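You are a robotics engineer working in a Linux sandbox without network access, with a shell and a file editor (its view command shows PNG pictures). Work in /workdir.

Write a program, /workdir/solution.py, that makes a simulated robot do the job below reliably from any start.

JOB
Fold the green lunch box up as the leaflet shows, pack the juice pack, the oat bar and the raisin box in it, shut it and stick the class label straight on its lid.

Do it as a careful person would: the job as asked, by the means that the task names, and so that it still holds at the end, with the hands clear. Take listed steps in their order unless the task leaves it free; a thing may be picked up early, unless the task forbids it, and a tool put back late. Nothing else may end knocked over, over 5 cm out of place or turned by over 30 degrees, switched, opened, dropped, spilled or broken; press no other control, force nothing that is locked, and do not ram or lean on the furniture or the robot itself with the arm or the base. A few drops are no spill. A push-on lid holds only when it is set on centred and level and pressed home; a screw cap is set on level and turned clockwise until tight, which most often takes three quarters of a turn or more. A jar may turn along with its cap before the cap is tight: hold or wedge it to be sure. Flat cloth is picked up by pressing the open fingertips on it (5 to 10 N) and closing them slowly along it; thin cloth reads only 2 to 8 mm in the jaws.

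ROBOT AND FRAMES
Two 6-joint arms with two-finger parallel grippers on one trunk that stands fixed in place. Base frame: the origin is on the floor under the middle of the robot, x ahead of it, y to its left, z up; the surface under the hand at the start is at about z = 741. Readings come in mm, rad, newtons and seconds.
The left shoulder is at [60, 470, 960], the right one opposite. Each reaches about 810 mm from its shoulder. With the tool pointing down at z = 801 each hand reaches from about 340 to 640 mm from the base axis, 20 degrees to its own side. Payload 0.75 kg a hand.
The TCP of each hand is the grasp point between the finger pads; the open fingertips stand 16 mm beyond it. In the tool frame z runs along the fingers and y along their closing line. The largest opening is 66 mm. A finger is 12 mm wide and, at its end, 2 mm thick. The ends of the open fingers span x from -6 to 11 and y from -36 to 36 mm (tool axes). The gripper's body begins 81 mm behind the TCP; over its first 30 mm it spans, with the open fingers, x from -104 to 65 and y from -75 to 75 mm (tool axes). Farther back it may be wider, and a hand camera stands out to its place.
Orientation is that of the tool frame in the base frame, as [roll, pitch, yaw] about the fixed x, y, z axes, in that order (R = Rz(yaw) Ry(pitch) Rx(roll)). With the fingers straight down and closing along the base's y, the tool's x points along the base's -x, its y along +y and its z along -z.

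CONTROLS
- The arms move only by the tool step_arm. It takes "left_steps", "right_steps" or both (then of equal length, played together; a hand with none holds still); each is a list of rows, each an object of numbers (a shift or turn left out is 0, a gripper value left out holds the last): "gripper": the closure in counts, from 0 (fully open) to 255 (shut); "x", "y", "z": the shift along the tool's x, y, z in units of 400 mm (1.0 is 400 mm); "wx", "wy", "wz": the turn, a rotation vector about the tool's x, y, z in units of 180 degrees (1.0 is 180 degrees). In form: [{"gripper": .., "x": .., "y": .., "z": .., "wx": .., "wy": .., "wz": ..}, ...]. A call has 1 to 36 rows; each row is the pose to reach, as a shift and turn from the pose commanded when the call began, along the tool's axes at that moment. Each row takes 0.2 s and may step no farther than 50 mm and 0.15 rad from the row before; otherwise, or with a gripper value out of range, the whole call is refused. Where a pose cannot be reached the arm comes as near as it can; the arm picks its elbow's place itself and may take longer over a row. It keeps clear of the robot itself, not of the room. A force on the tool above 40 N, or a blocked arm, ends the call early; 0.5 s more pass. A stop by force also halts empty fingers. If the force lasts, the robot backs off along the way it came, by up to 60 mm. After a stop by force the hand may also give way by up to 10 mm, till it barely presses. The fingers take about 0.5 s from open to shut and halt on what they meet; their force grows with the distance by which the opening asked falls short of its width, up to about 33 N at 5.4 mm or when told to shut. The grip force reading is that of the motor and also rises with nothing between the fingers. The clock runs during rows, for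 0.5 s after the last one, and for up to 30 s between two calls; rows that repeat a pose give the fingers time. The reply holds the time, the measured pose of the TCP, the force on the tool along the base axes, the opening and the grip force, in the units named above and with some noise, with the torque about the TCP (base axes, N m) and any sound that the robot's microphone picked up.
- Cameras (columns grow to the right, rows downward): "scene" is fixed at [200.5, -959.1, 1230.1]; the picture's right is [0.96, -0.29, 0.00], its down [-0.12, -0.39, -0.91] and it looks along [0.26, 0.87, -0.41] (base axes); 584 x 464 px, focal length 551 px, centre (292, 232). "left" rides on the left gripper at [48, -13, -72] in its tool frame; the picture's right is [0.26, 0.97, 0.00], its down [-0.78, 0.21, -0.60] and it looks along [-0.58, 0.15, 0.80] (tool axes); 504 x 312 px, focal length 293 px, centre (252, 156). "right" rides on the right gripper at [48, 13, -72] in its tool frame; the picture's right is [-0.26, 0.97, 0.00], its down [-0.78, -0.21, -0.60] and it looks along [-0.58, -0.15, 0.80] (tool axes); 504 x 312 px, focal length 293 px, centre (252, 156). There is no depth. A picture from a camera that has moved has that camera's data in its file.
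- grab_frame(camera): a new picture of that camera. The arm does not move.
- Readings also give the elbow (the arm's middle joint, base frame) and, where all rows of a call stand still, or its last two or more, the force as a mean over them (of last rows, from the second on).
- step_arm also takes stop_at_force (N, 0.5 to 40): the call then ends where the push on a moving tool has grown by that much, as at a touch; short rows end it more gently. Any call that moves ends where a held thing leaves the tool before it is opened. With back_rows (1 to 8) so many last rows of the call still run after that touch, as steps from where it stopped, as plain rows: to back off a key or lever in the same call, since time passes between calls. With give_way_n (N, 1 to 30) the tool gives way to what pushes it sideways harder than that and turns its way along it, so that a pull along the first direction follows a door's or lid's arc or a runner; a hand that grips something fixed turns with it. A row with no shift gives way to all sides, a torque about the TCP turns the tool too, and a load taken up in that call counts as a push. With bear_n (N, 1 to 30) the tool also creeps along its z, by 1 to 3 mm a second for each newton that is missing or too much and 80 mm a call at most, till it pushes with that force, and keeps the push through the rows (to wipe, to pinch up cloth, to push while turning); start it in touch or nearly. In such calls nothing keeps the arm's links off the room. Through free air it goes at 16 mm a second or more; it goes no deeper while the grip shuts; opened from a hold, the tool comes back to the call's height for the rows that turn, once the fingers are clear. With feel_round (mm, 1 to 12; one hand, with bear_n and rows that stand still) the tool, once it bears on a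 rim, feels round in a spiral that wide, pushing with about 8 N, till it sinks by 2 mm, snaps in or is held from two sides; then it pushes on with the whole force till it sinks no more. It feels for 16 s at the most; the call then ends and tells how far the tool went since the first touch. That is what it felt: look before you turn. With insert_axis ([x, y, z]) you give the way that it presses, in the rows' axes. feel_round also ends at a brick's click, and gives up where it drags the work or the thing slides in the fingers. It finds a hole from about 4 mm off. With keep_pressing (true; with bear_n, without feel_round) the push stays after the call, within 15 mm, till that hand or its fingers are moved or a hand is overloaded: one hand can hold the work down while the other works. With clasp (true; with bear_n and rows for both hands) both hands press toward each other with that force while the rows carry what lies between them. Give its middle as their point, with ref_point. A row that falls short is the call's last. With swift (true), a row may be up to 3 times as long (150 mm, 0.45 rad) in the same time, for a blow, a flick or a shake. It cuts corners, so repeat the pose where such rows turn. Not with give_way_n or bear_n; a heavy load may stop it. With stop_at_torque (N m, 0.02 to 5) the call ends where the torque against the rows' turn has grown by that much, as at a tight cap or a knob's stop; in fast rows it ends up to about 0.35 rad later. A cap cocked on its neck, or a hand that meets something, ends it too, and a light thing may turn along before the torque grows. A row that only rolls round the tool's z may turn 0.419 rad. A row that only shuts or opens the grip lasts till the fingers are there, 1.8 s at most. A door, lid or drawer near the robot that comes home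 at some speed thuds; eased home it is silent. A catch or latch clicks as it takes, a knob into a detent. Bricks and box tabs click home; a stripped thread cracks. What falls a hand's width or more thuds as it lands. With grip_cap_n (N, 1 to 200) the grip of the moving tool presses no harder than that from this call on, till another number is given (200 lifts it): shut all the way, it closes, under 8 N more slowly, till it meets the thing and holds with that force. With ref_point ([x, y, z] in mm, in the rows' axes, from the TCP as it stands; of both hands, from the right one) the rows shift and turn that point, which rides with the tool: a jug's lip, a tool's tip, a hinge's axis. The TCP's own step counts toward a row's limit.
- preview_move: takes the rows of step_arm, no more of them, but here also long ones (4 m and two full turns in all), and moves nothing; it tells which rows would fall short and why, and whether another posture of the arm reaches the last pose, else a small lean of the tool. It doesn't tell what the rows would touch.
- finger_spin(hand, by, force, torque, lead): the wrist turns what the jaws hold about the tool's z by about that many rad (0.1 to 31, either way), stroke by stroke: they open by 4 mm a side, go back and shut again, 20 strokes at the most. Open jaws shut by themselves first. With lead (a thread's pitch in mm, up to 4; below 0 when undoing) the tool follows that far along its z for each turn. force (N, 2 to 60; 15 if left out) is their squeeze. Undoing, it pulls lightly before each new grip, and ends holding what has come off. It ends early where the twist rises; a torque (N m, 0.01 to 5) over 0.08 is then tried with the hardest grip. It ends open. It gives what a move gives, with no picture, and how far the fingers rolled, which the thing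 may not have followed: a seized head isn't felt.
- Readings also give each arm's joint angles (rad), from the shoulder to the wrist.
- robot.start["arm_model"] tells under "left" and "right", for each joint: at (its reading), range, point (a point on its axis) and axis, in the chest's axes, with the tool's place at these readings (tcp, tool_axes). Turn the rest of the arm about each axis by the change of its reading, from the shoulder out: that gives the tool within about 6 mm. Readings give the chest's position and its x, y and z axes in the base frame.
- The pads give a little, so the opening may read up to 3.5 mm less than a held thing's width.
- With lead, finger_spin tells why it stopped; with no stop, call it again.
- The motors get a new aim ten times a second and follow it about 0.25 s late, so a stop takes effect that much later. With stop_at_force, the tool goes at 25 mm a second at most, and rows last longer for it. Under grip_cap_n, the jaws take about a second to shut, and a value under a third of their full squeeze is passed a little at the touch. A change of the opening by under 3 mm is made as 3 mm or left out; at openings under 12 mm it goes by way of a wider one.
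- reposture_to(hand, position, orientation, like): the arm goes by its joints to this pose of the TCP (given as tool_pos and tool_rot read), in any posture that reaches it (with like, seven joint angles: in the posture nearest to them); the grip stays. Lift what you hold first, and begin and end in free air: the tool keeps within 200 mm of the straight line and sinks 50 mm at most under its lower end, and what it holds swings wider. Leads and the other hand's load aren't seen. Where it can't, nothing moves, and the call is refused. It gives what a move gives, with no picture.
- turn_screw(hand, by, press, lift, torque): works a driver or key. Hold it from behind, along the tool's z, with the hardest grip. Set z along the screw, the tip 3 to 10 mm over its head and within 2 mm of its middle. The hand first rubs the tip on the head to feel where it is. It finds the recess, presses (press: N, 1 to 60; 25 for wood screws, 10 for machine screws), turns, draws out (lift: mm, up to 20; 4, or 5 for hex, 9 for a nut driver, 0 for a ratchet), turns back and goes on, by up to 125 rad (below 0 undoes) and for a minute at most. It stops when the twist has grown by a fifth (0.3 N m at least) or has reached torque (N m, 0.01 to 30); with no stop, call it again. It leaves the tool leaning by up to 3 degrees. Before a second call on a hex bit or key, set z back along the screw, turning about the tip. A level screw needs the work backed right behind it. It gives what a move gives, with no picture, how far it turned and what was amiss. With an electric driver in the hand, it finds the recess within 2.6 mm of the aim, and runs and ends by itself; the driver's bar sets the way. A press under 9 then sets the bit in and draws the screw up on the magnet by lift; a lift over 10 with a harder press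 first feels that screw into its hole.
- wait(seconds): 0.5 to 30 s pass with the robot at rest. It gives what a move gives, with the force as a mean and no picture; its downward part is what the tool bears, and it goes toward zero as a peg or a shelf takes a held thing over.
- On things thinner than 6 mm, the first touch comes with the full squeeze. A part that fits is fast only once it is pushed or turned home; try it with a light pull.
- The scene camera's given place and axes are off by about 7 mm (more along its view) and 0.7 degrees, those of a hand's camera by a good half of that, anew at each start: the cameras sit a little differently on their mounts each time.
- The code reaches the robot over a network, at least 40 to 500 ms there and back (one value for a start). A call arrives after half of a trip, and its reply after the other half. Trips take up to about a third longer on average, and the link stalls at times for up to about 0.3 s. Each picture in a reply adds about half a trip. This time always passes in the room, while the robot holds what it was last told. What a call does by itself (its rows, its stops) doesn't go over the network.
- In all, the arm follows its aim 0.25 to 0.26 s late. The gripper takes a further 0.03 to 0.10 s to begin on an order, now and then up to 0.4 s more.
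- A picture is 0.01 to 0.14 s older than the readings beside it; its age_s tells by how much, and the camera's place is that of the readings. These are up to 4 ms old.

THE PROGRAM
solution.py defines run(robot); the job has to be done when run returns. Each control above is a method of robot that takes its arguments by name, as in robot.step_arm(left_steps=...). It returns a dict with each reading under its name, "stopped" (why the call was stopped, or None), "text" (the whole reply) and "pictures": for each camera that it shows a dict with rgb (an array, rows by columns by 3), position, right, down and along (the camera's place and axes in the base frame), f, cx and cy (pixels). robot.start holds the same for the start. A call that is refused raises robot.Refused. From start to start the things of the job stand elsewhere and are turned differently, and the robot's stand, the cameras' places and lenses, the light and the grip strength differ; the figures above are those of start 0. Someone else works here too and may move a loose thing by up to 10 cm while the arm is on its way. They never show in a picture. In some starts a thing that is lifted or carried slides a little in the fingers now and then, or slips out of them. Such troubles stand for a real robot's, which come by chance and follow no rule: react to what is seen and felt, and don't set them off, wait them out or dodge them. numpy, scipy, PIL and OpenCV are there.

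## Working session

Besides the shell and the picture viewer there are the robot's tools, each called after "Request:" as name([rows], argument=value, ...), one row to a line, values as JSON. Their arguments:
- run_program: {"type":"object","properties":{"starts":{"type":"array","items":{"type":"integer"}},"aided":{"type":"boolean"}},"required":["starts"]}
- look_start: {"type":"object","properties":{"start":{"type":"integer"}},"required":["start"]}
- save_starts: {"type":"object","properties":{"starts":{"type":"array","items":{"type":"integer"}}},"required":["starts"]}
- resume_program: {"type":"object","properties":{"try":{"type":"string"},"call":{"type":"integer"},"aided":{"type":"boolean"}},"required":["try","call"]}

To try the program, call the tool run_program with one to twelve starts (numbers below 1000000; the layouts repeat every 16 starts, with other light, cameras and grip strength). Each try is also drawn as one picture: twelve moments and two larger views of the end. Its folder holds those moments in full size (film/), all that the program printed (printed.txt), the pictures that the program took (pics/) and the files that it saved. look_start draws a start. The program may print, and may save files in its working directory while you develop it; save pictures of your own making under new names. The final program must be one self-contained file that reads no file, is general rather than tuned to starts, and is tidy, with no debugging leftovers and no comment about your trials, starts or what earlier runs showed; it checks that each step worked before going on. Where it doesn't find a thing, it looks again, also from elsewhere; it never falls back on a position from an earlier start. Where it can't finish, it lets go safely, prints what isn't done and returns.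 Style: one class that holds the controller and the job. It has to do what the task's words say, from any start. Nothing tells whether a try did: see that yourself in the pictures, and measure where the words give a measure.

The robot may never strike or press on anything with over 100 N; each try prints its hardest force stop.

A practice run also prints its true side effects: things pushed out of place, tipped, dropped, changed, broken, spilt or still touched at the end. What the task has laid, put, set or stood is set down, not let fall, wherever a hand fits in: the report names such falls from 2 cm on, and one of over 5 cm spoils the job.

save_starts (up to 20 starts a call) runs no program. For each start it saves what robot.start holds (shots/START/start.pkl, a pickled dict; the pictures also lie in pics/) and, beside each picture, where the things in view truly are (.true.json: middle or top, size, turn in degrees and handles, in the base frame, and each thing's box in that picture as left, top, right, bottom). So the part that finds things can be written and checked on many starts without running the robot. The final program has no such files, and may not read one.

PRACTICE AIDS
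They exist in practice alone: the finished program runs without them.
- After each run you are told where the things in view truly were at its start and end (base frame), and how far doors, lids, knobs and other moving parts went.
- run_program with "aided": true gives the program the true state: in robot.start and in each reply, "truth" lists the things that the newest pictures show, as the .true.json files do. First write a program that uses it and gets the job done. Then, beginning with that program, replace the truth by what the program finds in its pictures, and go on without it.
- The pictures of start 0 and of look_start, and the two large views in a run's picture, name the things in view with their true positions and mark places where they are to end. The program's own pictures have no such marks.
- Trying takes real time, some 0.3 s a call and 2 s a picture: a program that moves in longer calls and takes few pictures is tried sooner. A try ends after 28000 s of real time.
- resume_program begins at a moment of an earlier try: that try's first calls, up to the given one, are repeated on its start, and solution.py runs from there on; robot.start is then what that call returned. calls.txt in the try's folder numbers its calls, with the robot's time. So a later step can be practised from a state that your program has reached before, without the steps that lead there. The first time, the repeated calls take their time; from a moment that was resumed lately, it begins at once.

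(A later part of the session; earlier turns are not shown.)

```bash
cd /workdir/dev; ls; cat std.py; wc -l src/*; cat harness.py; cat mall.sh; cat sum.sh
```

```text
_e.py
build.py
core.py
dbg.py
det.py
ed.py
finds.py
fit0.py
fit1.py
fit2.py
fr.py
fr2.py
fr3.py
fr4.py
fr5.py
harness.py
hull.py
last_test.py
lay.py
lib0.py
lib1.py
lib2.py
mall.sh
mock.py
mont.py
o.sh
off.py
ov.py
pin.py
pv.py
reobs.py
show.sh
so.py
src
src_v1
src_v2
src_v3
src_v4
src_v5
src_v6
std.py
sum.sh
top.py
def test(j): j.watch=('lock','shut'); j.run()
   259 src/00_head.py
   205 src/10_arm.py
   118 src/20_world.py
   275 src/30_sight.py
   295 src/40_plan.py
   200 src/50_survey.py
   420 src/60_fold.py
   183 src/70_pack.py
    71 src/80_shut.py
    93 src/90_label.py
    48 src/95_job.py
  2167 total

import builtins,pickle,base64,zlib,time,traceback
np.set_printoptions(precision=1,suppress=True,linewidth=220)
MOCK=None
_out=open('out.txt','w')
def print(*a): builtins.print(*[x[:150] if isinstance(x,str) and x.startswith('Setback') else x for x in a],file=_out,flush=True)
TN={'front':'front wall','back':'back wall','lid':'lid','flap':'tuck flap'}
for _s in SIDES:
    TN.update({f'{_s} front ear':f'{_s} front ear',f'{_s} back ear':f'{_s} back ear',f'{_s} outer':f'{_s} outer wall',f'{_s} top':f'{_s} wall top',f'{_s} inner':f'{_s} inner wall',f'{_s} wing':f'{_s} lid wing'})
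def abbr(n): return ''.join(w[0] for w in n.split()) if ' ' in n else {'lid':'lid'}.get(n,n[:2])
class Spy:
    def __init__(s,r): s.r=r; s.start=r.start; s.Refused=r.Refused; s.n=0; s.truth={}; s.new={}; s.note(r.start); s.log=[]
    def note(s,L):
        s.new={t['name'].replace('green lunch box ',''):t for t in L.get('truth') or []}; s.truth.update(s.new)
    def __getattr__(s,name):
        def call(**k):
            L=getattr(s.r,name)(**k); s.n+=1; s.note(L)
            if name!='grab_frame':
                extra=[l for l in L['text'].split('\n') if not l.startswith(('left_','right_','t:','chest','left joints','right joints','stops so far'))]
                if extra: print('  !',s.n,' '.join(extra).split(';')[0][:110])
            return L
        return call
KEEP=('aim','adrift','push','variant','command','friction','opening','hand','things','casts','state','covariance','load','workers','table','memory','clicks','done','tries','packed','middle','on_table')
class Dev(LunchBoxJob):
    verbose=0; cheat=False
    def __init__(s,robot):
        super().__init__(Spy(robot)); s.obs=[]; s.pics={}; s.ck={}; s.finds=[]
        if CKPT:
            d=pickle.loads(zlib.decompress(base64.b85decode(CKPT))); s.robot.n=d.pop('n'); s.robot.truth=d.pop('truth'); s.__dict__.update(d); s.load=None
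    def mark(s,name):
        s.ck[name]=pickle.dumps(dict({k:getattr(s,k) for k in KEEP if hasattr(s,k) and k!='load'},n=s.robot.n,truth=s.robot.truth)); print('== MARK',name,s.robot.n,'t',s.reply['t'],'cpu',round(time.process_time()))
    def prepare(s,cam,pic):
        v=super().prepare(cam,pic); v.n=s.robot.n
        s.pics[v.n,cam]=dict(pic={k:x for k,x in pic.items() if k!='rgb'},reply={k:x for k,x in s.reply.items() if k not in('pictures','truth','text','arm_model')},truth=s.robot.new,state=s.state.copy())
        return v
    def brief(s,T=None):
        T=s.robot.new if T is None else T; b=T.get('green lunch box'); o=''
        if b: o='d%s %.1f t%s '%(apply(inv(s.footing()),vec(*b['centre'])-1.5*Z),wrap(b['yaw']-s.state[YAW]),b['tilt'])
        return o+' '.join('%s=%.0f'%(abbr(n),T[t]['now']) for n,t in TN.items() if t in T and abs(T[t]['now']-s.angle(n))>1.5)
    def observe(s,views,doubts=None,*a,**k):
        s.obs.append(dict(views=[(v.n,v.camera) for v in views],doubts=doubts,a=a,k=k,state=s.state.copy(),cov=s.covariance.copy(),things=pickle.dumps({n:(t.body.corners,t.pose) for n,t in s.things.items()}),casts={c:[np.median(x,0)] if x else [] for c,x in s.casts.items()},truth=dict(s.robot.truth)))
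        old=s.state.copy(); ok=super().observe(views,doubts,*a,**k); T={}
        for v in views: T.update(s.pics[v.n,v.camera]['truth'])
        s.obs[-1].update(after=s.state.copy(),seen=T,ok=ok)
        print('obs%d'%(len(s.obs)-1),views[-1].n,''.join(v.camera[0] for v in views),'ok' if ok else 'FAIL','%d/%d'%s.quality[::-1],'mv %.0f %.0f'%(norm((s.state-old)[:2]),(s.state-old)[YAW]),' '.join('%s:%.0f'%(abbr(n) if n!='floor' else 'tip',s.angle(n)) for n,p in s.panels.items() if abs(s.state-old)[p.index]>2),'|',s.brief(T))
        if s.cheat:
            for n,t in TN.items():
                if t in T and abs(T[t]['now']-s.angle(n))>3: s.state[s.panels[n].index]=T[t]['now']
        return ok
    chunk=0
    def move(s,w,*a,**k):
        if s.chunk and len(w)>s.chunk+2:
            p=k.get('push',0); p0=s.push
            for i in range(0,len(w),s.chunk): s.move(w[i:i+s.chunk],*a,**dict(k,push=p and p0+(p-p0)*min(1,(i+s.chunk)/len(w))))
            return
        try: super().move(w,*a,**k)
        finally:
            if s.verbose:
                R=s.footing()[:3,:3]
                print('  mv',s.robot.n,'err',(apply(s.tool(),TIP)-apply(w[-1][0],TIP))@R,'F',(np.array(s.reply[s.hand+'_contact_force'])@R).round(),'w %.0f/%.1f %.0f'%(w[-1][1],s.width(),s.reply[s.hand+'_gripper_force']),'p%.0f'%s.push,*([np.int32(1000*(s.read_joints(s.hand)-s.aim[s.hand])),''.join('-0+'[int(round(f))+1] for f in s.friction[s.hand])] if s.verbose>1 else []))
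            if s.trace: s.S('  >')
    trace=False; shown={}
    def S(s,tag,all=False):
        s.robot.grab_frame(camera='scene'); T=s.robot.truth; b=T['green lunch box']; o=[]
        for n,t in TN.items():
            if t in T and abs(T[t]['now']-s.shown.get(n,0))>1.5: o.append('%s=%.0f'%(abbr(n),T[t]['now'])); s.shown[n]=T[t]['now']
        if s.handpics: s.robot.grab_frame(camera=s.hand)
        if o or tag!='  >': print(tag,s.robot.n,'t%.0f w%.1f p%.0f'%(s.reply['t'],s.width(),s.push),'box %.0f %.0f'%tuple(apply(inv(s.footing()),vec(*b['centre']))[:2]),round(wrap(b['yaw']-s.state[YAW])),b['tilt'],*o)
    def perform(s,*strokes,**k):
        def spy(st):
            if hasattr(st.act,'spied'): return st
            def act(legs,**v):
                d=s.state[:3]-SHOULDER[s.hand]
                print('DO',s.last,'t%.0f'%s.reply['t'],st.name.replace(' the ',' '),s.hand[0],*[x if isinstance(x,str) else np.int32(x[:2,3] if np.ndim(x)==2 else x) for x in v.values()],'@%.0f %.0f %.0f'%(*s.state[:2],wrap(s.state[YAW])),'r%.0f/%.0f'%(norm(d[:2]),wrap(s.state[YAW]-bearing(d))))
                if MOCK: MOCK.doing=st.name
                if st.name.split()[0] in s.watch: s.trace=True
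                try: return st.act(legs,**v)
                finally:
                    s.trace=False
                    if st.name.split()[0] in('lift','fold','lock','shut','right'): s.S('  =')
                    if st.name.split()[0] in('pack','stick','press'): s.items()
            act.spied=1; return st._replace(act=act)
        return super().perform(*map(spy,strokes),**k)
    def get_ready(s,*a):
        r=super().get_ready(*a)
        s.ck['s%d'%s.robot.n]=pickle.dumps(dict({k:getattr(s,k) for k in KEEP if hasattr(s,k) and k!='load'},n=s.robot.n,truth=s.robot.truth)); s.last=s.robot.n
        return r
    watch=(); caps=dict(lift=5,fold=5,lock=0,shut=2,pack=3,set=3,take=5,stick=1,clear=3)
    def is_stuck(s):
        return s.setbacks>3 or any(c>s.caps.get(n.split()[0],99) for n,c in s.tries.items() if not (n.split()[0] in('lock','shut') and n.split()[2] in s.done))
    def T(s,r,chunk=0,hand=False):
        def act(legs,**v):
            s.trace=True; s.chunk=chunk; s.handpics=hand
            try: r.act(legs,**v)
            finally: s.trace=False; s.chunk=0; s.handpics=False
        return r._replace(act=act)
    handpics=False
    def items(s):
        if MOCK: return
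        T=s.robot.truth; b=T['back wall']; yaw=bearing(b['axis']); yaw=s.state[YAW]+wrap(yaw-s.state[YAW],180)
        B=shift(vec(*b['centre'][:2],s.state[TABLE]))@turn(Z,yaw)@shift(-54*Y)
        print('  items',*['%s %s %.0f t%s;'%(n[:3],apply(inv(B),vec(*T[n]['centre'])).round(),wrap(T[n]['yaw']-yaw,180),T[n]['tilt']) for n in list(FOOD)+['class label'] if n in T and norm(vec(*T[n]['centre'])-B[:3,3])<120])
    def find(s,view,name,near,reach):
        rec=dict(view=(view.n,view.camera),name=name,near=near,reach=reach,state=s.state.copy(),things=pickle.dumps({n:(t.body.corners,t.pose) for n,t in s.things.items()}),casts={c:[np.median(x,0)] if x else [] for c,x in s.casts.items()})
        ok=super().find(view,name,near,reach); t=s.pics[view.n,view.camera]['truth'].get({'feeder':'class label'}.get(name,name)); s.finds.append(dict(rec,truth=t))
        if t and view.camera!='scene':
            P=shift(vec(*t['centre']))@turn(Z,t['yaw']); D=inv(P)@s.things[name].pose if ok else None
            if not ok or s.lk<.75 or norm(D[:2,3])>15 or abs(wrap(bearing(D[:,0]),180))>4:
                print('find%d'%(len(s.finds)-1),view.n,name,reach,'%.2f'%s.lk,*([D[:3,3],round(wrap(bearing(D[:,0]),180))] if ok else ['FAIL']))
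                if s.cheat and name in FOOD and (not ok or norm(D[:2,3])>9 or abs(wrap(bearing(D[:,0]),180))>8):
                    P[2,3]=s.state[TABLE]+FOOD[name][2]/2; s.things[name]=SimpleNamespace(body=solid(corners(*np.outer(FOOD[name],(-.5,.5)))),pose=P); ok=True
        return ok
    def glimpse(s,*a):
        r=super().glimpse(*a); s.lk=r[0]; return r
    lk=1
    def why(s,st,hand='left',chart=True):
        make,variants,moving=st.plan,st.variants,st.moving
        R=np.arange(260,661,50); A=np.arange(-180,180,10); M=np.full((len(R),len(A)),-1.); PP=s.panel_poses()
        for v in variants:
            poses,_=s.course(make(**v)); B=[(b,p) for p in poses for b in [s.lens[hand]]+s.gripper]
            g={n:s.gap(B,apply(PP[n],s.panels[n].body.cloud)) for n in s.panels if n not in moving}; g['table']=min(apply(p,b.corners)[:,2].min() for b,p in B)-s.state[TABLE]
            bad={n:round(x) for n,x in g.items() if x<1}
            if bad: print(*v.values(),bad); continue
            mv=np.array([[s.footing(s.placed((60+r,SHOULDER[hand][1],a))) for a in A] for r in R])@inv(s.footing())
            for b in(1,-1): M=np.maximum(M,s.joint_room(s.inverse(hand,mv[:,:,None]@np.array(poses),b)))
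        d=s.state[:3]-SHOULDER[hand]; print('    -180     -90      0        90   now r %.0f yaw %.0f'%(norm(d[:2]),wrap(s.state[YAW]-bearing(d))))
        for r,m in zip(R,M):
            if chart and m.max()>0: print(r,''.join('#' if x>.15 else '+' if x>0 else '.' for x in m))
    def check_things(s):
        T=s.robot.truth; o=''
        for n,t in s.things.items():
            k={'feeder':'class label'}.get(n,n)
            if k in T: o+=' %s %s %.1f'%(n[:3],t.pose[:3,3]-T[k]['centre'],wrap(bearing(t.pose[:,0])-T[k]['yaw'],180))
        print('things',o)
    def angles(s,cam='scene'):
        s.snap(cam); T=s.robot.truth; print('   now',' '.join('%s=%.0f'%(abbr(n),T[t]['now']) for n,t in TN.items() if t in T and abs(T[t]['now'])>2))
def run(robot):
    j=Dev(robot)
    try: test(j)
    except Exception as e: print(*['%s:%d'%(f.name,f.lineno) for f in traceback.extract_tb(e.__traceback__)][1:],repr(e))
    finally:
        j.mark('end'); pickle.dump(dict(obs=j.obs,pics=j.pics,ck=j.ck,finds=j.finds),open('log.pkl','wb'))
#!/bin/bash
# all stands on the mock; strokes/slides/asides
cd /workdir; cp solution.py /tmp/sol_mock.py; export SOL=/tmp/sol_mock.py; A=${@:-$(seq 0 15) 18 34 21 22 23 40 26 42 27 44 45 30 46 31}
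printf '%s\n' $A | xargs -P1 -I{} sh -c 'OMP_NUM_THREADS=1 OPENBLAS_NUM_THREADS=1 python dev/mock.py {} > /tmp/mo_{}.txt 2>&1'
for i in $A; do f=/tmp/mo_$i.txt; echo -n "$i:$(grep -c ^DO $f)/$(grep -Ec 'slide box|drag box' $f)/$(grep -c 'DO.*aside' $f)$(grep -Eo '[A-Za-z]*(Setback|Error)\(.*' $f | tail -1) "; done; echo
#!/bin/bash
# one-paragraph digest of each run of the latest (or given) batch
n=${1:-$(ls /workdir/runs | sort | tail -1 | cut -d_ -f1)}
for d in /workdir/runs/${n}_*; do echo "# $(basename $d): $(grep ^DO $d/out.txt | sed -E 's/^DO [0-9]+ t[0-9]+ //; s/ [lr] .*//; s/feel table/f/; s/(fold|lift|lock|pack|take|set) ([a-z])[a-z]* ?([a-z])?[a-z]* ?([a-z])?[a-z]*/\1-\2\3\4/; s/fold-//; s/ .*//' | tr '\n' ' ')"; grep -E "Setback|Error|FAIL|force on the tool|thud|crack|leant|The label|^find" $d/out.txt | grep -v "FAIL 0/[0-9] " | cut -c1-${W:-110} | head -${N:-8}; grep "Not done" $d/out.txt | head -1; done
```

```bash
cd /workdir; tail -40 runs/127/out.txt | cut -c1-220
```

```text
tail: cannot open 'runs/127/out.txt' for reading: No such file or directory
```

```bash
cd /workdir; ls runs | tail -12; tail -50 runs/127*/out.txt | cut -c1-200
```

```text
121_start13
121_start18
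121_start21
121_start23
121_start26
121_start8
122_start10
123_start10
124_start26
125_start26
126_start26
127_start21
obs0 405 sl ok 123/128 mv 1 0 rbe:74 | d[3.3 3.1 3.1] -0.1 t0 ba=85 lid=-0 fl=0 lt=78 rbe=77 rt=1 ri=1
DO 402 t825 lock right wall l 22 -1 @403 457 84 r343/86
  > 407 t828 w30.2 p0 box 3 3 0 0 fr=88 ba=86 lfe=90 lbe=89 lo=90 lt=78 li=101 rfe=84 rbe=77 ro=29
  > 409 t832 w0.0 p0 box -31 4 0 0 ro=31
obs1 416 sl ok 144/148 mv 34 -1 ri:1 | d[3.1 1.3 3.1] 0.9 t0 ba=86 lid=-0 fl=0 rbe=77 ro=31 rt=1
  = 418 t840 w20.2 p0 box 3 1 1 0
obs2 421 sl ok 168/175 mv 0 0 rt:2 | d[2.9 1.6 3.1] 0.8 t0 ba=86 lid=-0 fl=0 rfe=84 rbe=77
DO 418 t847 fold right outer l 94 6 0 -1 @397 424 83 r340/91
obs3 428 sl ok 169/174 mv 3 -0 ro:49 | d[3.4 1.2 3.1] 0.8 t0 lid=-0 fl=0 lt=78 rfe=85 rbe=84
  = 430 t871 w65.9 p0 box 3 1 1 0 rbe=84 ro=50
obs4 433 sl ok 125/128 mv 0 -0 rbe:81 | d[3.7 1.2 3.1] 0.9 t0 lid=-0 fl=0 lt=78 rfe=85 rbe=84
DO 430 t875 lock right wall l 22 -1 @397 421 83 r340/91
  > 437 t880 w2.7 p0 box -0 2 1 0 rfe=86 rbe=86 ro=63 rt=5 ri=5
obs5 439 sl ok 99/102 mv 6 0 rt:0 | d[5.2 4.3 4.1] 0.6 t0 fl=0 lt=78 rfe=86 rbe=86 ro=63 rt=5
  > 441 t884 w2.7 p0 box 9 5 1 0 rfe=89 rbe=89 ro=88 rt=33 ri=17
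  > 443 t886 w3.0 p8 box 9 5 1 0 rt=40
  > 445 t887 w8.9 p8 box 9 5 1 0 ro=90 rt=46 ri=15
  > 447 t888 w13.2 p8 box 6 3 1 0 rt=54
  > 449 t890 w17.8 p8 box 6 3 1 0 rt=65
  > 451 t892 w26.5 p8 box 4 2 1 0 rt=67 ri=12
  > 453 t894 w32.7 p8 box 4 2 1 0 rt=70
  > 455 t896 w35.9 p8 box 4 4 1 0 rt=74
  > 457 t898 w35.9 p8 box 3 4 1 0 rt=81
  > 459 t899 w35.9 p2 box 3 4 1 0 rt=75
  > 461 t903 w7.8 p2 box 0 -3 0 0 ro=82 rt=85
  > 463 t905 w7.8 p2 box -2 -5 0 0 ro=79 rt=88
  > 467 t911 w62.4 p2 box -4 -3 0 0 ro=78 rt=93
  > 469 t912 w62.4 p2 box -3 -4 0 0 rt=80 ri=34
  > 471 t915 w45.4 p2 box 0 -5 0 0 rt=76 ri=40
  > 473 t916 w45.6 p12 box 0 -5 0 0 ba=88 ro=82 rt=64 ri=62
  > 475 t918 w41.6 p12 box 6 -5 0 0 ro=86 rt=78 ri=59
  > 477 t919 w42.1 p0 box 8 -6 0 1 ri=55
  > 479 t921 w34.6 p0 box 8 -7 0 0 ro=88 rt=92
  > 481 t923 w19.7 p10 box 4 -7 0 0 rt=94 ri=68
  ! 482 heard: click, click
  > 483 t927 w14.3 p10 box 6 -10 0 0 ro=90 rt=80 ri=100
  > 494 t945 w8.6 p21 box 7 -12 0 0 fr=89 rt=83 ri=98
obs6 501 sl ok 124/127 mv 14 -1  | d[3.3 2.2 3.1] 0.6 t0 fl=0 lt=78
  = 503 t950 w65.6 p0 box 3 2 1 0
== MARK end 503 t 949.8 cpu 10
```

View /tmp/m.png

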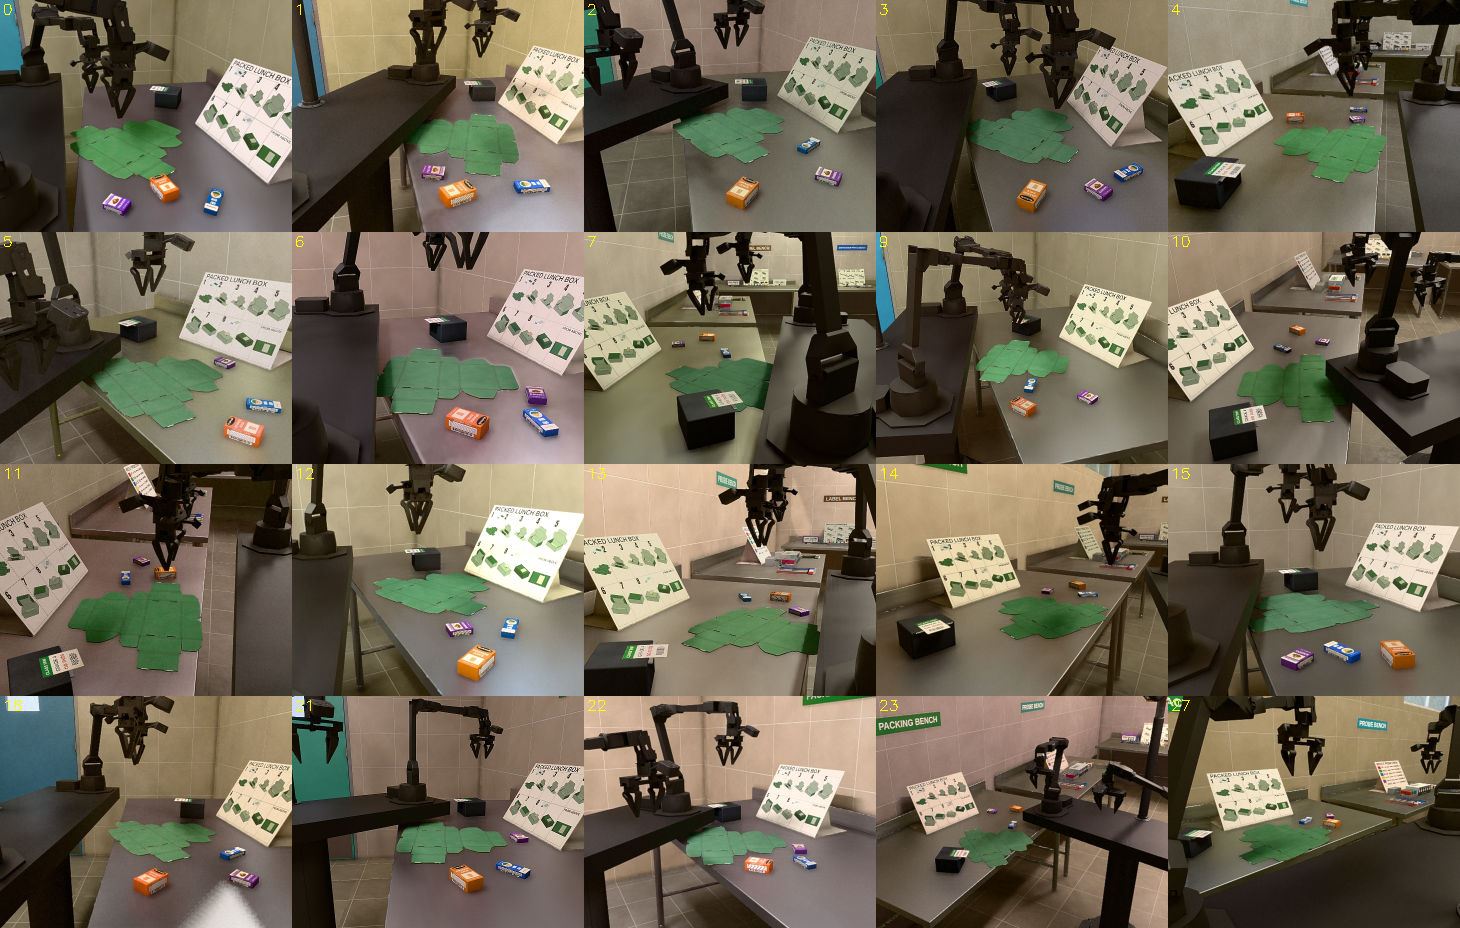

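```bash
cd /workdir/dev; sed -i 's/lock=0,shut=2/lock=1,shut=2/' harness.py; python3 build.py < std.py; (nohup ./mall.sh > /tmp/mall.txt 2>&1 &); cat src/00_head.py src/10_arm.py
```

```text
"""Folds the lunch box, packs it, shuts it and labels it.

Lengths are in mm, joint angles in rad, all other angles in degrees; poses are 4x4 matrices.
The box frame lies under the middle of the floor: x along the long side, y toward the lid, z up.
"""
import contextlib
import itertools
import re
from collections import Counter, namedtuple
from functools import partial
from types import SimpleNamespace

import cv2
import numpy as np
from numpy.linalg import inv, norm
from scipy import sparse
from scipy.ndimage import distance_transform_edt
from scipy.sparse.csgraph import dijkstra
from scipy.spatial import ConvexHull, cKDTree
from scipy.spatial.transform import Rotation

X, Y, Z = np.eye(3)
ORIGIN = np.zeros(3)


def vec(*values):
    return np.array(values, float)


def unit(v):
    return v / np.maximum(norm(v, axis=-1, keepdims=True), 1e-12)


def sin(degrees):
    return np.sin(np.radians(degrees))


def cos(degrees):
    return np.cos(np.radians(degrees))


def polar(radius, degrees):
    return radius * vec(cos(degrees), sin(degrees))


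def wrap(angle, period=360):
    return (angle + period / 2) % period - period / 2


def bearing(v):
    return np.degrees(np.arctan2(v[1], v[0]))


def shift(v):
    pose = np.eye(4)
    pose[:3, 3] = v
    return pose


def turn(axis, degrees=1.0, about=ORIGIN):
    pose = np.eye(4)
    pose[:3, :3] = cv2.Rodrigues(np.radians(degrees) * axis)[0]
    pose[:3, 3] = about - pose[:3, :3] @ about
    return pose


def frame(origin, z, y):
    """The pose with this origin and z axis whose y axis is as near to y as can be."""
    z = unit(z)
    y = unit(y - z * (y @ z))
    pose = shift(origin)
    pose[:3, :3] = np.c_[np.cross(y, z), y, z]
    return pose


def apply(pose, points):
    return points @ pose[:3, :3].T + pose[:3, 3]


def standing(places, height):
    """The level poses at places (x, y, yaw)."""
    poses = np.tile(np.eye(4), (len(places), 1, 1))
    poses[:, :2, 0], poses[:, :2, 1] = polar(1, places[:, 2]).T, polar(1, places[:, 2] + 90).T
    poses[:, :2, 3], poses[:, 2, 3] = places[:, :2], height
    return poses


def turn_between(a, b):
    """Rotation vector (degrees, in the axes of a) that takes pose a to pose b."""
    return np.degrees(cv2.Rodrigues(a[:3, :3].T @ b[:3, :3])[0].ravel())


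def blend(a, b, share):
    pose = a @ turn(turn_between(a, b), share)
    pose[:3, 3] += share * (b[:3, 3] - a[:3, 3])
    return pose


def corners(xs, ys, zs):
    return np.array(list(itertools.product(xs, ys, zs)), float)


def spread(low, high, spacing):
    return np.linspace(low, high, int(np.ceil(abs(high - low) / spacing)) + 1)


def through(*keys, spacing=6.0):
    """Rows of numbers that run through the key rows in even steps."""
    keys = np.array(keys, float)
    return np.vstack([keys[:1]] + [np.linspace(a, b, int(np.abs(b - a).max() / spacing) + 2)[1:] for a, b in zip(keys, keys[1:])])


def in_batches(function, items, size=400):
    return np.concatenate([function(items[i:i + size]) for i in range(0, max(len(items), 1), size)])


def thinned(points, spacing):
    return points[np.unique(np.round(points / spacing) @ (1e8, 1e4, 1), return_index=True)[1]]


def solid(points, spacing=12.0):
    """A convex body: its corners, its bounding planes and a cloud of points on its surface."""
    hull = ConvexHull(points)
    cloud = []
    for a, b, c in points[hull.simplices]:
        n = int(np.ceil(max(norm(b - a), norm(c - a), norm(c - b)) / spacing))
        i, j = np.triu_indices(n + 1)
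        cloud.append(a + np.outer(i, b - a) / n + np.outer(n - j, c - a) / n)
    return SimpleNamespace(corners=points, planes=np.unique(hull.equations.round(3), axis=0),
                           cloud=thinned(np.vstack([points] + cloud), 0.7 * spacing))


def block(size):
    return solid(corners(*np.outer(size, (-0.5, 0.5))))


def choices(**options):
    """All combinations of the options, those of the earliest values first."""
    picks = sorted(itertools.product(*(range(len(v)) for v in options.values())), key=sum)
    return [{name: values[i] for (name, values), i in zip(options.items(), pick)} for pick in picks]


# The arms.
HANDS = ('left', 'right')
SHOULDER = {'left': vec(60.1, 470, 960.1), 'right': vec(60.1, -470, 960.1)}
JOINT_SIGN = {'left': vec(-1, 1, 1, -1, 1, -1), 'right': np.ones(6)}
UPPER_ARM, ELBOW_OFFSET, FOREARM, HAND = 305.8, 0.1962, 300.0, 199.8
JOINT_LOW = vec(-2.2, -1.7, 0.42, -2.98, -1.77, -2.98)
JOINT_HIGH = vec(2.2, 1.2, 3.0, 2.98, 2.15, 2.98)
SOFTNESS = vec(0, 2.89, 2.03, 15, 10, 40) / 1e6
JOINT_AXES = (2, 1, 1, 2, 1, 2)
PARKED = vec(0, -0.9, 2.45, 0, 1.0, 0)
OPEN = 66.0
TIP = vec(2.5, 0, 16)
GENTLE_GRIP, JUICE_GRIP, FULL_GRIP = 5.5, 7.9, 200
MOUNT = {hand: turn(Z, skew) @ frame(vec(50, 0, -73), vec(-0.597, 0, 0.802), -X) for hand, skew in zip(HANDS, (-15, 15))}

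# The blank, lying flat: panel -> (parent, direction away from the crease, crease's distance, outline for x >= 0).
CARD = 3.0
LID_TOP = 60.0
SETTING_TIME = 8
MIDDLE_PANELS = {
    'floor': (None, Y, 0, [(97, -54), (97, 54)]),
    'front': ('floor', -Y, 54, [(0, -101), (5.5, -102.5), (9.5, -106.5), (11, -112.7), (96.5, -112.7), (96.5, -54)]),
    'back': ('floor', Y, 54, [(96.5, 54), (96.5, 113.3)]),
    'lid': ('back', Y, 112, [(88.5, 112), (88.5, 218.5)]),
    'flap': ('lid', Y, 216.5, [(82.8, 216.5), (82.6, 254.1), (77, 264.9), (65.8, 271.3)]),
}
SIDE_PANELS = {
    'front ear': ('front', X, 95, [(95, -110.6), (120.7, -109.1), (145.7, -95), (145.8, -61.5), (141, -56.7), (95, -58.1)]),
    'back ear': ('back', X, 95, [(95, 58.1), (141, 56.7), (145.8, 61.5), (145.7, 95), (120.7, 109.1), (95, 110.6)]),
    'outer': ('floor', X, 98.2, [(98.2, -56), (158, -55.3), (158, 55.3), (98.2, 56)]),
    'top': ('outer', X, 156.2, [(156.2, -51.5), (163, -51.3), (163, 51.3), (156.2, 51.5)]),
    'inner': ('top', X, 163, [(163, -51.3), (221, -48.2), (221, 48.2), (163, 51.3)]),
    'wing': ('lid', X, 87, [(87, 115.1), (102.1, 120.5), (112.3, 128), (122.8, 139), (136.9, 160.6), (136.9, 194.8), (87, 212.7)]),
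}
SIDES = {'left': -1, 'right': 1}
LOCKED = {'front': 89, 'back': 89, 'front ear': 90, 'back ear': 90, 'outer': 90, 'top': 81, 'inner': 98}
SHUT = {'lid': 90, 'flap': 90}
INNER, OUTER = 1, -1

# The sizes of the food.
FOOD = {'juice pack': vec(45, 78, 30), 'raisin box': vec(42, 60, 18), 'oat bar': vec(32, 84, 17)}

# The label lies on the feeder, its header toward +y; the leaflet leans back toward +x.
LABEL = corners((-30, 30), (-40, 40), (0,))
FEEDER = corners((-60, 60), (-17, 102), (-75, 0))
LEAFLET = np.array([(0, 211, 3), (0, -211, 3), (152, -211, 266), (152, 211, 266)], float)

# What things look like from above: patches (half width, lowest y, highest y, colour), painted in turn. The first is the ground.
GREY, CREAM, WHITE = (128, 128, 128), (240, 232, 200), (240, 240, 240)
PRINTS = {
    'juice pack': [(34, -50, 50, GREY), (22.5, -39, 39, (240, 130, 40)), (16, 24, 38, (60, 55, 45)), (16, 3, 18, (245, 185, 140)),
                   (18.5, -29, -3, CREAM), (6, -25, -10, (245, 175, 70))],
    'raisin box': [(32, -41, 41, GREY), (21, -30, 30, (120, 45, 150)), (21, 23, 30, (200, 185, 205)), (17.5, -5, 16.5, CREAM),
                   (17, -17, -11, (175, 140, 190))],
    'oat bar': [(27, -53, 50, GREY), (16, -42, 42, (30, 95, 180)), (16, 25, 42, WHITE), (7, 0, 22, (165, 190, 220)), (11.5, -30, -5, CREAM)],
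    'feeder': [(48, -8, 58, (80, 80, 85)), (30, -40, 40, WHITE), (30, 20.5, 40, (90, 185, 100))],
    'label': [(40, -48, 48, (70, 140, 80)), (30, -40, 40, WHITE), (30, 20.5, 40, (90, 185, 100))],
}
HEIGHTS = {**{name: size[2] for name, size in FOOD.items()}, 'feeder': -FEEDER[0, 2], 'label': LID_TOP}

# The estimate: the box's place on the table, its creases, then a block of errors for each camera.
BOX_X, BOX_Y, TABLE, YAW, TIPPED = range(5)
PLACE = [BOX_X, BOX_Y, YAW]
CREASES = slice(5, 21)
BLOCK = {'left': 21, 'right': 34, 'scene': 47}
STATES = 60

# A stroke of one hand. plan(**variant) gives its legs, each a list of (pose, opening) waypoints, and act(legs, **variant)
# runs them. The hand may meet the moving panels and the things it is touching; the points in support must lie on the table,
# and those in swept must be free for the card to pass (both in the box frame). Its subject is looked at once more before it begins.
# It can be made only where the stroke that it comes after can be made too. Its tilts are the poses that it tips the box through.
Stroke = namedtuple('Stroke', 'name plan act variants moving touching support swept hands subject after tilts',
                    defaults=((), (), ORIGIN[None], ORIGIN[None], HANDS, 'box', None, ()))

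# What the fingers hold, its pose in the tool frame, and a maker of the stroke that puts it down again.
Load = namedtuple('Load', 'name body pose put_back')


class Setback(Exception):
    """A step did not go as it should."""


class Slipped(Setback):
    """What the fingers held has left them."""


class LunchBoxJob:
    """The controller of both arms, what is known of the scene, and the steps of the job."""

    def __init__(self, robot):
        self.robot = robot
        self.reply = robot.start
        self.random = np.random.default_rng(0)
        self.aim = {hand: self.read_joints(hand) for hand in HANDS}
        self.command = {hand: self.read_pose(hand) for hand in HANDS}
        self.friction = {hand: np.zeros(6) for hand in HANDS}
        self.opening = {hand: OPEN for hand in HANDS}
        self.hand = 'left'
        self.workers = list(HANDS)
        self.load = None
        self.push = 0.0
        self.adrift = set()
        self.clicks = 0
        self.done = set()
        self.tries, self.ways_tried, self.setbacks = Counter(), Counter(), 0
        self.build_robot()
        self.build_blank()
        self.things = {}
        self.middle, self.on_table, self.table = None, [], None
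        self.packed = {}
        self.casts = {camera: [] for camera in BLOCK}
        self.state = np.zeros(STATES)
        self.state[TABLE] = 741
        arm = [2.0] * 6 + [0.4] * 3 + [3.0] * 3 + [0.7]
        scene = [1e-3] * 6 + [0.7] * 3 + [6.0, 6.0, 12.0, 0.7]
        self.covariance = np.diag(np.r_[30, 30, 8, 8, 0.01, [0.3] * 16, arm, arm, scene] ** 2)

    # ---- Kinematics and motion ----

    @staticmethod
    def links(hand, q):
        """Poses of the waist, upper arm, forearm, rolled forearm, wrist and tool."""
        q = np.degrees(q)
        offset = np.degrees(ELBOW_OFFSET)
        waist = shift(SHOULDER[hand]) @ turn(Z, q[0])
        upper = waist @ turn(Y, q[1] + offset)
        fore = upper @ shift(UPPER_ARM * Z) @ turn(Y, q[2] - offset)
        rolled = fore @ shift(FOREARM * Z) @ turn(Z, q[3])
        wrist = rolled @ turn(Y, q[4])
        return waist, upper, fore, rolled, wrist, wrist @ shift(HAND * Z) @ turn(Z, q[5])

    def forward(self, hand, q):
        return self.links(hand, q)[-1]

    @staticmethod
    def inverse(hand, poses, bend):
        """Joint angles for each pose, with the wrist bent down (bend = 1) or up (-1)."""
        poses = np.asarray(poses)
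        x, y, z = np.moveaxis(poses[..., :3, 3] - HAND * poses[..., :3, 2] - SHOULDER[hand], -1, 0)
        waist = np.arctan2(y, x)
        elbow = np.arccos(np.clip((x * x + y * y + z * z - UPPER_ARM ** 2 - FOREARM ** 2) / (2 * UPPER_ARM * FOREARM), -1, 1))
        shoulder = np.arctan2(np.hypot(x, y), z) - np.arctan2(FOREARM * np.sin(elbow), UPPER_ARM + FOREARM * np.cos(elbow))
        x, y, z = np.moveaxis(poses[..., :3, :3], (-2, -1), (0, 1))
        x, y = x * np.cos(waist) + y * np.sin(waist), y * np.cos(waist) - x * np.sin(waist)
        x, z = x * np.cos(shoulder + elbow) - z * np.sin(shoulder + elbow), z * np.cos(shoulder + elbow) + x * np.sin(shoulder + elbow)
        return np.stack([waist, shoulder - ELBOW_OFFSET, elbow + ELBOW_OFFSET, np.arctan2(bend * y[2], bend * x[2]),
                         bend * np.arccos(np.clip(z[2], -1, 1)), np.arctan2(bend * z[1], -bend * z[0])], -1)

    @staticmethod
    def joint_room(qs):
        """How far (rad) a run of postures keeps from the joints' ends, from a straight wrist and from a jump."""
        room = np.minimum(np.minimum(qs - JOINT_LOW, JOINT_HIGH - qs), np.abs(qs[..., 4:5]) - 0.2).min((-2, -1))
        return np.minimum(room, 0.8 - np.abs(np.diff(qs, axis=-2)).max((-2, -1), initial=0))

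    @staticmethod
    def lag(q, direction):
        """How far the soft joints stay behind their aim, by friction and by the arm's weight."""
        _, upper, fore, rolled, _, tool = LunchBoxJob.links('left', np.r_[0, q[1:]])
        hand = np.cross(tool[:3, :3] @ vec(-10, 0, 85), -0.00736 * Z)
        elbow = hand[1] + 0.01128 * (rolled[0, 3] - fore[0, 3])
        shoulder = elbow + 0.0207 * (fore[0, 3] - upper[0, 3])
        sag = vec(0, 2.89 * shoulder, 2.03 * elbow, 15 * hand @ fore[:3, 2], 10 * hand @ rolled[:3, 1], 40 * hand @ tool[:3, 2])
        return (direction * vec(2.5, 3.6 + 1.5 * abs(shoulder), 5.5, 2.5, 4, 2.5) - sag) / 1000

    def offsets(self, hand):
        """The true joint angles less their readings."""
        return np.radians(self.state[BLOCK[hand]:BLOCK[hand] + 6])

    def read_pose(self, hand):
        pose = shift(self.reply[hand + '_tool_pos'])
        pose[:3, :3] = Rotation.from_euler('xyz', self.reply[hand + '_tool_rot']).as_matrix()
        return pose

    def read_joints(self, hand):
        return np.delete(np.array(self.reply[hand + '_joint angles'], float), 2) * JOINT_SIGN[hand]

    def posture(self, hand):
        return self.read_joints(hand) + self.offsets(hand)

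    def tool(self):
        """Where the working hand truly is."""
        return self.forward(self.hand, self.posture(self.hand))

    def width(self):
        return self.reply[self.hand + '_gripper_width']

    def reposture(self, hand, q):
        pose = self.forward(hand, q)
        self.call('reposture_to', hand=hand, position=pose[:3, 3].tolist(), like=np.insert(q * JOINT_SIGN[hand], 2, 0).tolist(),
                  orientation=Rotation.from_matrix(pose[:3, :3]).as_euler('xyz').tolist())
        self.command[hand], self.aim[hand] = pose, self.read_joints(hand)
        self.adrift.discard(hand)

    def drive(self, hand, qs, openings, **options):
        """Runs a hand through postures (as read), one a row, aiming ahead by the joints' lag."""
        poses = []
        for q in qs:
            self.friction[hand] = np.clip(self.friction[hand] + (q - self.aim[hand]) / 0.001, -1, 1)
            self.aim[hand] = q
            poses.append(self.forward(hand, q + self.lag(q, self.friction[hand])))
        poses, openings = self.rows([(self.command[hand], self.opening[hand])] + list(zip(poses, openings)),
                                    *(1 + 2 * options.get('swift', False)) * vec(49, 8.4))
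        openings = self.in_steps(self.opening[hand], openings)
        for first in range(0, len(poses), 36):
            base, rows = self.command[hand], []
            for pose, opening in zip(poses[first:first + 36], openings[first:]):
                values = np.r_[apply(inv(base), pose[:3, 3]) / 400, turn_between(base, pose) / 180,
                               np.clip(255 * (1 - opening / OPEN), 0, 255)]
                rows.append(dict(zip(('x', 'y', 'z', 'wx', 'wy', 'wz', 'gripper'), values.tolist())))
            self.call('step_arm', **{hand + '_steps': rows}, **options)
            self.command[hand], self.opening[hand] = pose, opening
            if self.reply['stopped']:
                self.command[hand], self.aim[hand] = self.read_pose(hand), self.read_joints(hand)
                self.push = 0.0
                self.adrift.add(hand)
                raise (Slipped if 'left the tool' in self.reply['stopped'] else Setback)(self.reply['stopped'])
            self.mind_shortfall(hand, [base] + poses[first:])

    def mind_shortfall(self, hand, poses):
        """A row that is out of reach ends its call, and the command stays where the arm has got to."""
        short = re.search(r'row (\d+):.*short by ([\d.]+) mm', self.reply['text'])
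        if short:
            before, wanted = poses[int(short[1]) - 1:][:2]
            self.command[hand] = blend(wanted, before, min(float(short[2]) / max(norm((wanted - before)[:3, 3]), 0.1), 1))
            self.adrift.add(hand)
            if norm((poses[-1] - self.command[hand])[:3, 3]) > 12:
                self.aim[hand], self.push = self.read_joints(hand), 0.0
                raise Setback('the arm fell short')

    @staticmethod
    def rows(waypoints, stride=32.0, swing=6.0):
        """Cuts the way between (pose, opening) waypoints into rows; the first waypoint is left out."""
        poses, openings = [], []
        for (a, wide_a), (b, wide_b) in zip(waypoints, waypoints[1:]):
            n = int(np.ceil(max(norm(b[:3, 3] - a[:3, 3]) / stride, norm(turn_between(a, b)) / swing,
                                abs(wide_b - wide_a) / min(stride, 22), 0.01)))
            for share in np.arange(1, n + 1) / n:
                poses.append(blend(a, b, share))
                openings.append(wide_a + share * (wide_b - wide_a))
        return poses, openings

    def move(self, waypoints, stride=32.0, swing=6.0, dwell=0, push=0.0, **options):
        """Moves the working hand through (true pose, opening) waypoints; by the last it presses down with push (N)."""
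        hand = self.hand
        q = self.aim[hand] + self.offsets(hand)
        q -= self.push * self.give(q)
        poses, openings = self.rows([(self.forward(hand, q), self.opening[hand])] + list(waypoints), stride, swing)
        qs = self.inverse(hand, poses + poses[-1:] * dwell, np.sign(q[4]))
        if self.joint_room(np.vstack([q, qs])) < -0.1:
            raise Setback('the hand cannot follow the way')
        qs += [force * self.give(q) for q, force in zip(qs, np.linspace(push and self.push, push, len(qs) + 1)[1:])]
        self.push = push
        self.drive(hand, qs - self.offsets(hand), openings + openings[-1:] * dwell, **options)

    def insist(self, waypoints, **how):
        """A move in which card may slide out from between the fingers."""
        for waypoint in waypoints:
            for _ in range(6):
                with contextlib.suppress(Slipped):
                    self.move([waypoint], **how)
                    break

    def settle(self, waypoint, tolerance=1.0):
        """Takes out what is left of the servo error at a waypoint in free air."""
        for _ in range(4):
            if np.abs(apply(self.tool(), TIP) - apply(waypoint[0], TIP)).max() < tolerance:
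                return
            self.aim[self.hand] = self.read_joints(self.hand)
            self.move([waypoint])

    def give(self, q):
        """How far the joints yield to one newton on the fingertips from below."""
        links = self.links(self.hand, q)
        tip = apply(links[-1], TIP)
        return SOFTNESS * [np.cross(tip - link[:3, 3], -Z) @ link[:3, axis] for link, axis in zip(links, JOINT_AXES)]

    @staticmethod
    def in_steps(present, openings):
        """The gripper makes no change under 3 mm, so it is led to its last opening in larger ones."""
        result = [openings[-1]]
        for opening in openings[-2::-1]:
            change = opening - result[0]
            result.insert(0, result[0] if abs(change) < 1.7 else result[0] + np.sign(change) * max(abs(change), 3.3))
        for i, opening in enumerate(result):
            if abs(opening - present) >= 3 or opening in (0, OPEN):
                break
            result[i] = present
        return result

    def bear_down(self, waypoints, most, **how):
        """A move against springy card, with as much push (N) as it takes to keep the fingertips at their height."""
        for waypoint in waypoints:
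            push = self.push
            self.insist([waypoint], push=push, **how)
            wanted = np.clip(push + self.held_up(waypoint) / self.softness(), 0, most)
            if abs(self.held_up(waypoint)) > 2.5 and wanted != push:
                self.insist([waypoint], push=wanted)

    def press(self, waypoint, push, felt=31):
        """Presses down at a waypoint by degrees, up to a push (N) or till the arm feels so much force."""
        while self.push < push and norm(self.reply[self.hand + '_contact_force']) < felt and self.hand not in self.adrift:
            self.move([waypoint], push=min(self.push + 5, push))

    def wait(self, seconds):
        self.call('wait', seconds=seconds)

    def softness(self):
        """How far (mm) the fingertips yield to one newton from below."""
        q = self.posture(self.hand)
        return apply(self.tool() - self.forward(self.hand, q + self.give(q)), TIP)[2]

    def held_up(self, waypoint):
        """How far the fingertips stand above a waypoint."""
        return apply(self.tool() - waypoint[0], TIP)[2]

    def call(self, control, **arguments):
        try:
            self.reply = getattr(self.robot, control)(**arguments)
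        except self.robot.Refused as refusal:
            raise Setback(str(refusal)) from None
        self.clicks += sum(line.count('click') for line in self.reply['text'].splitlines() if line.startswith('heard'))
```

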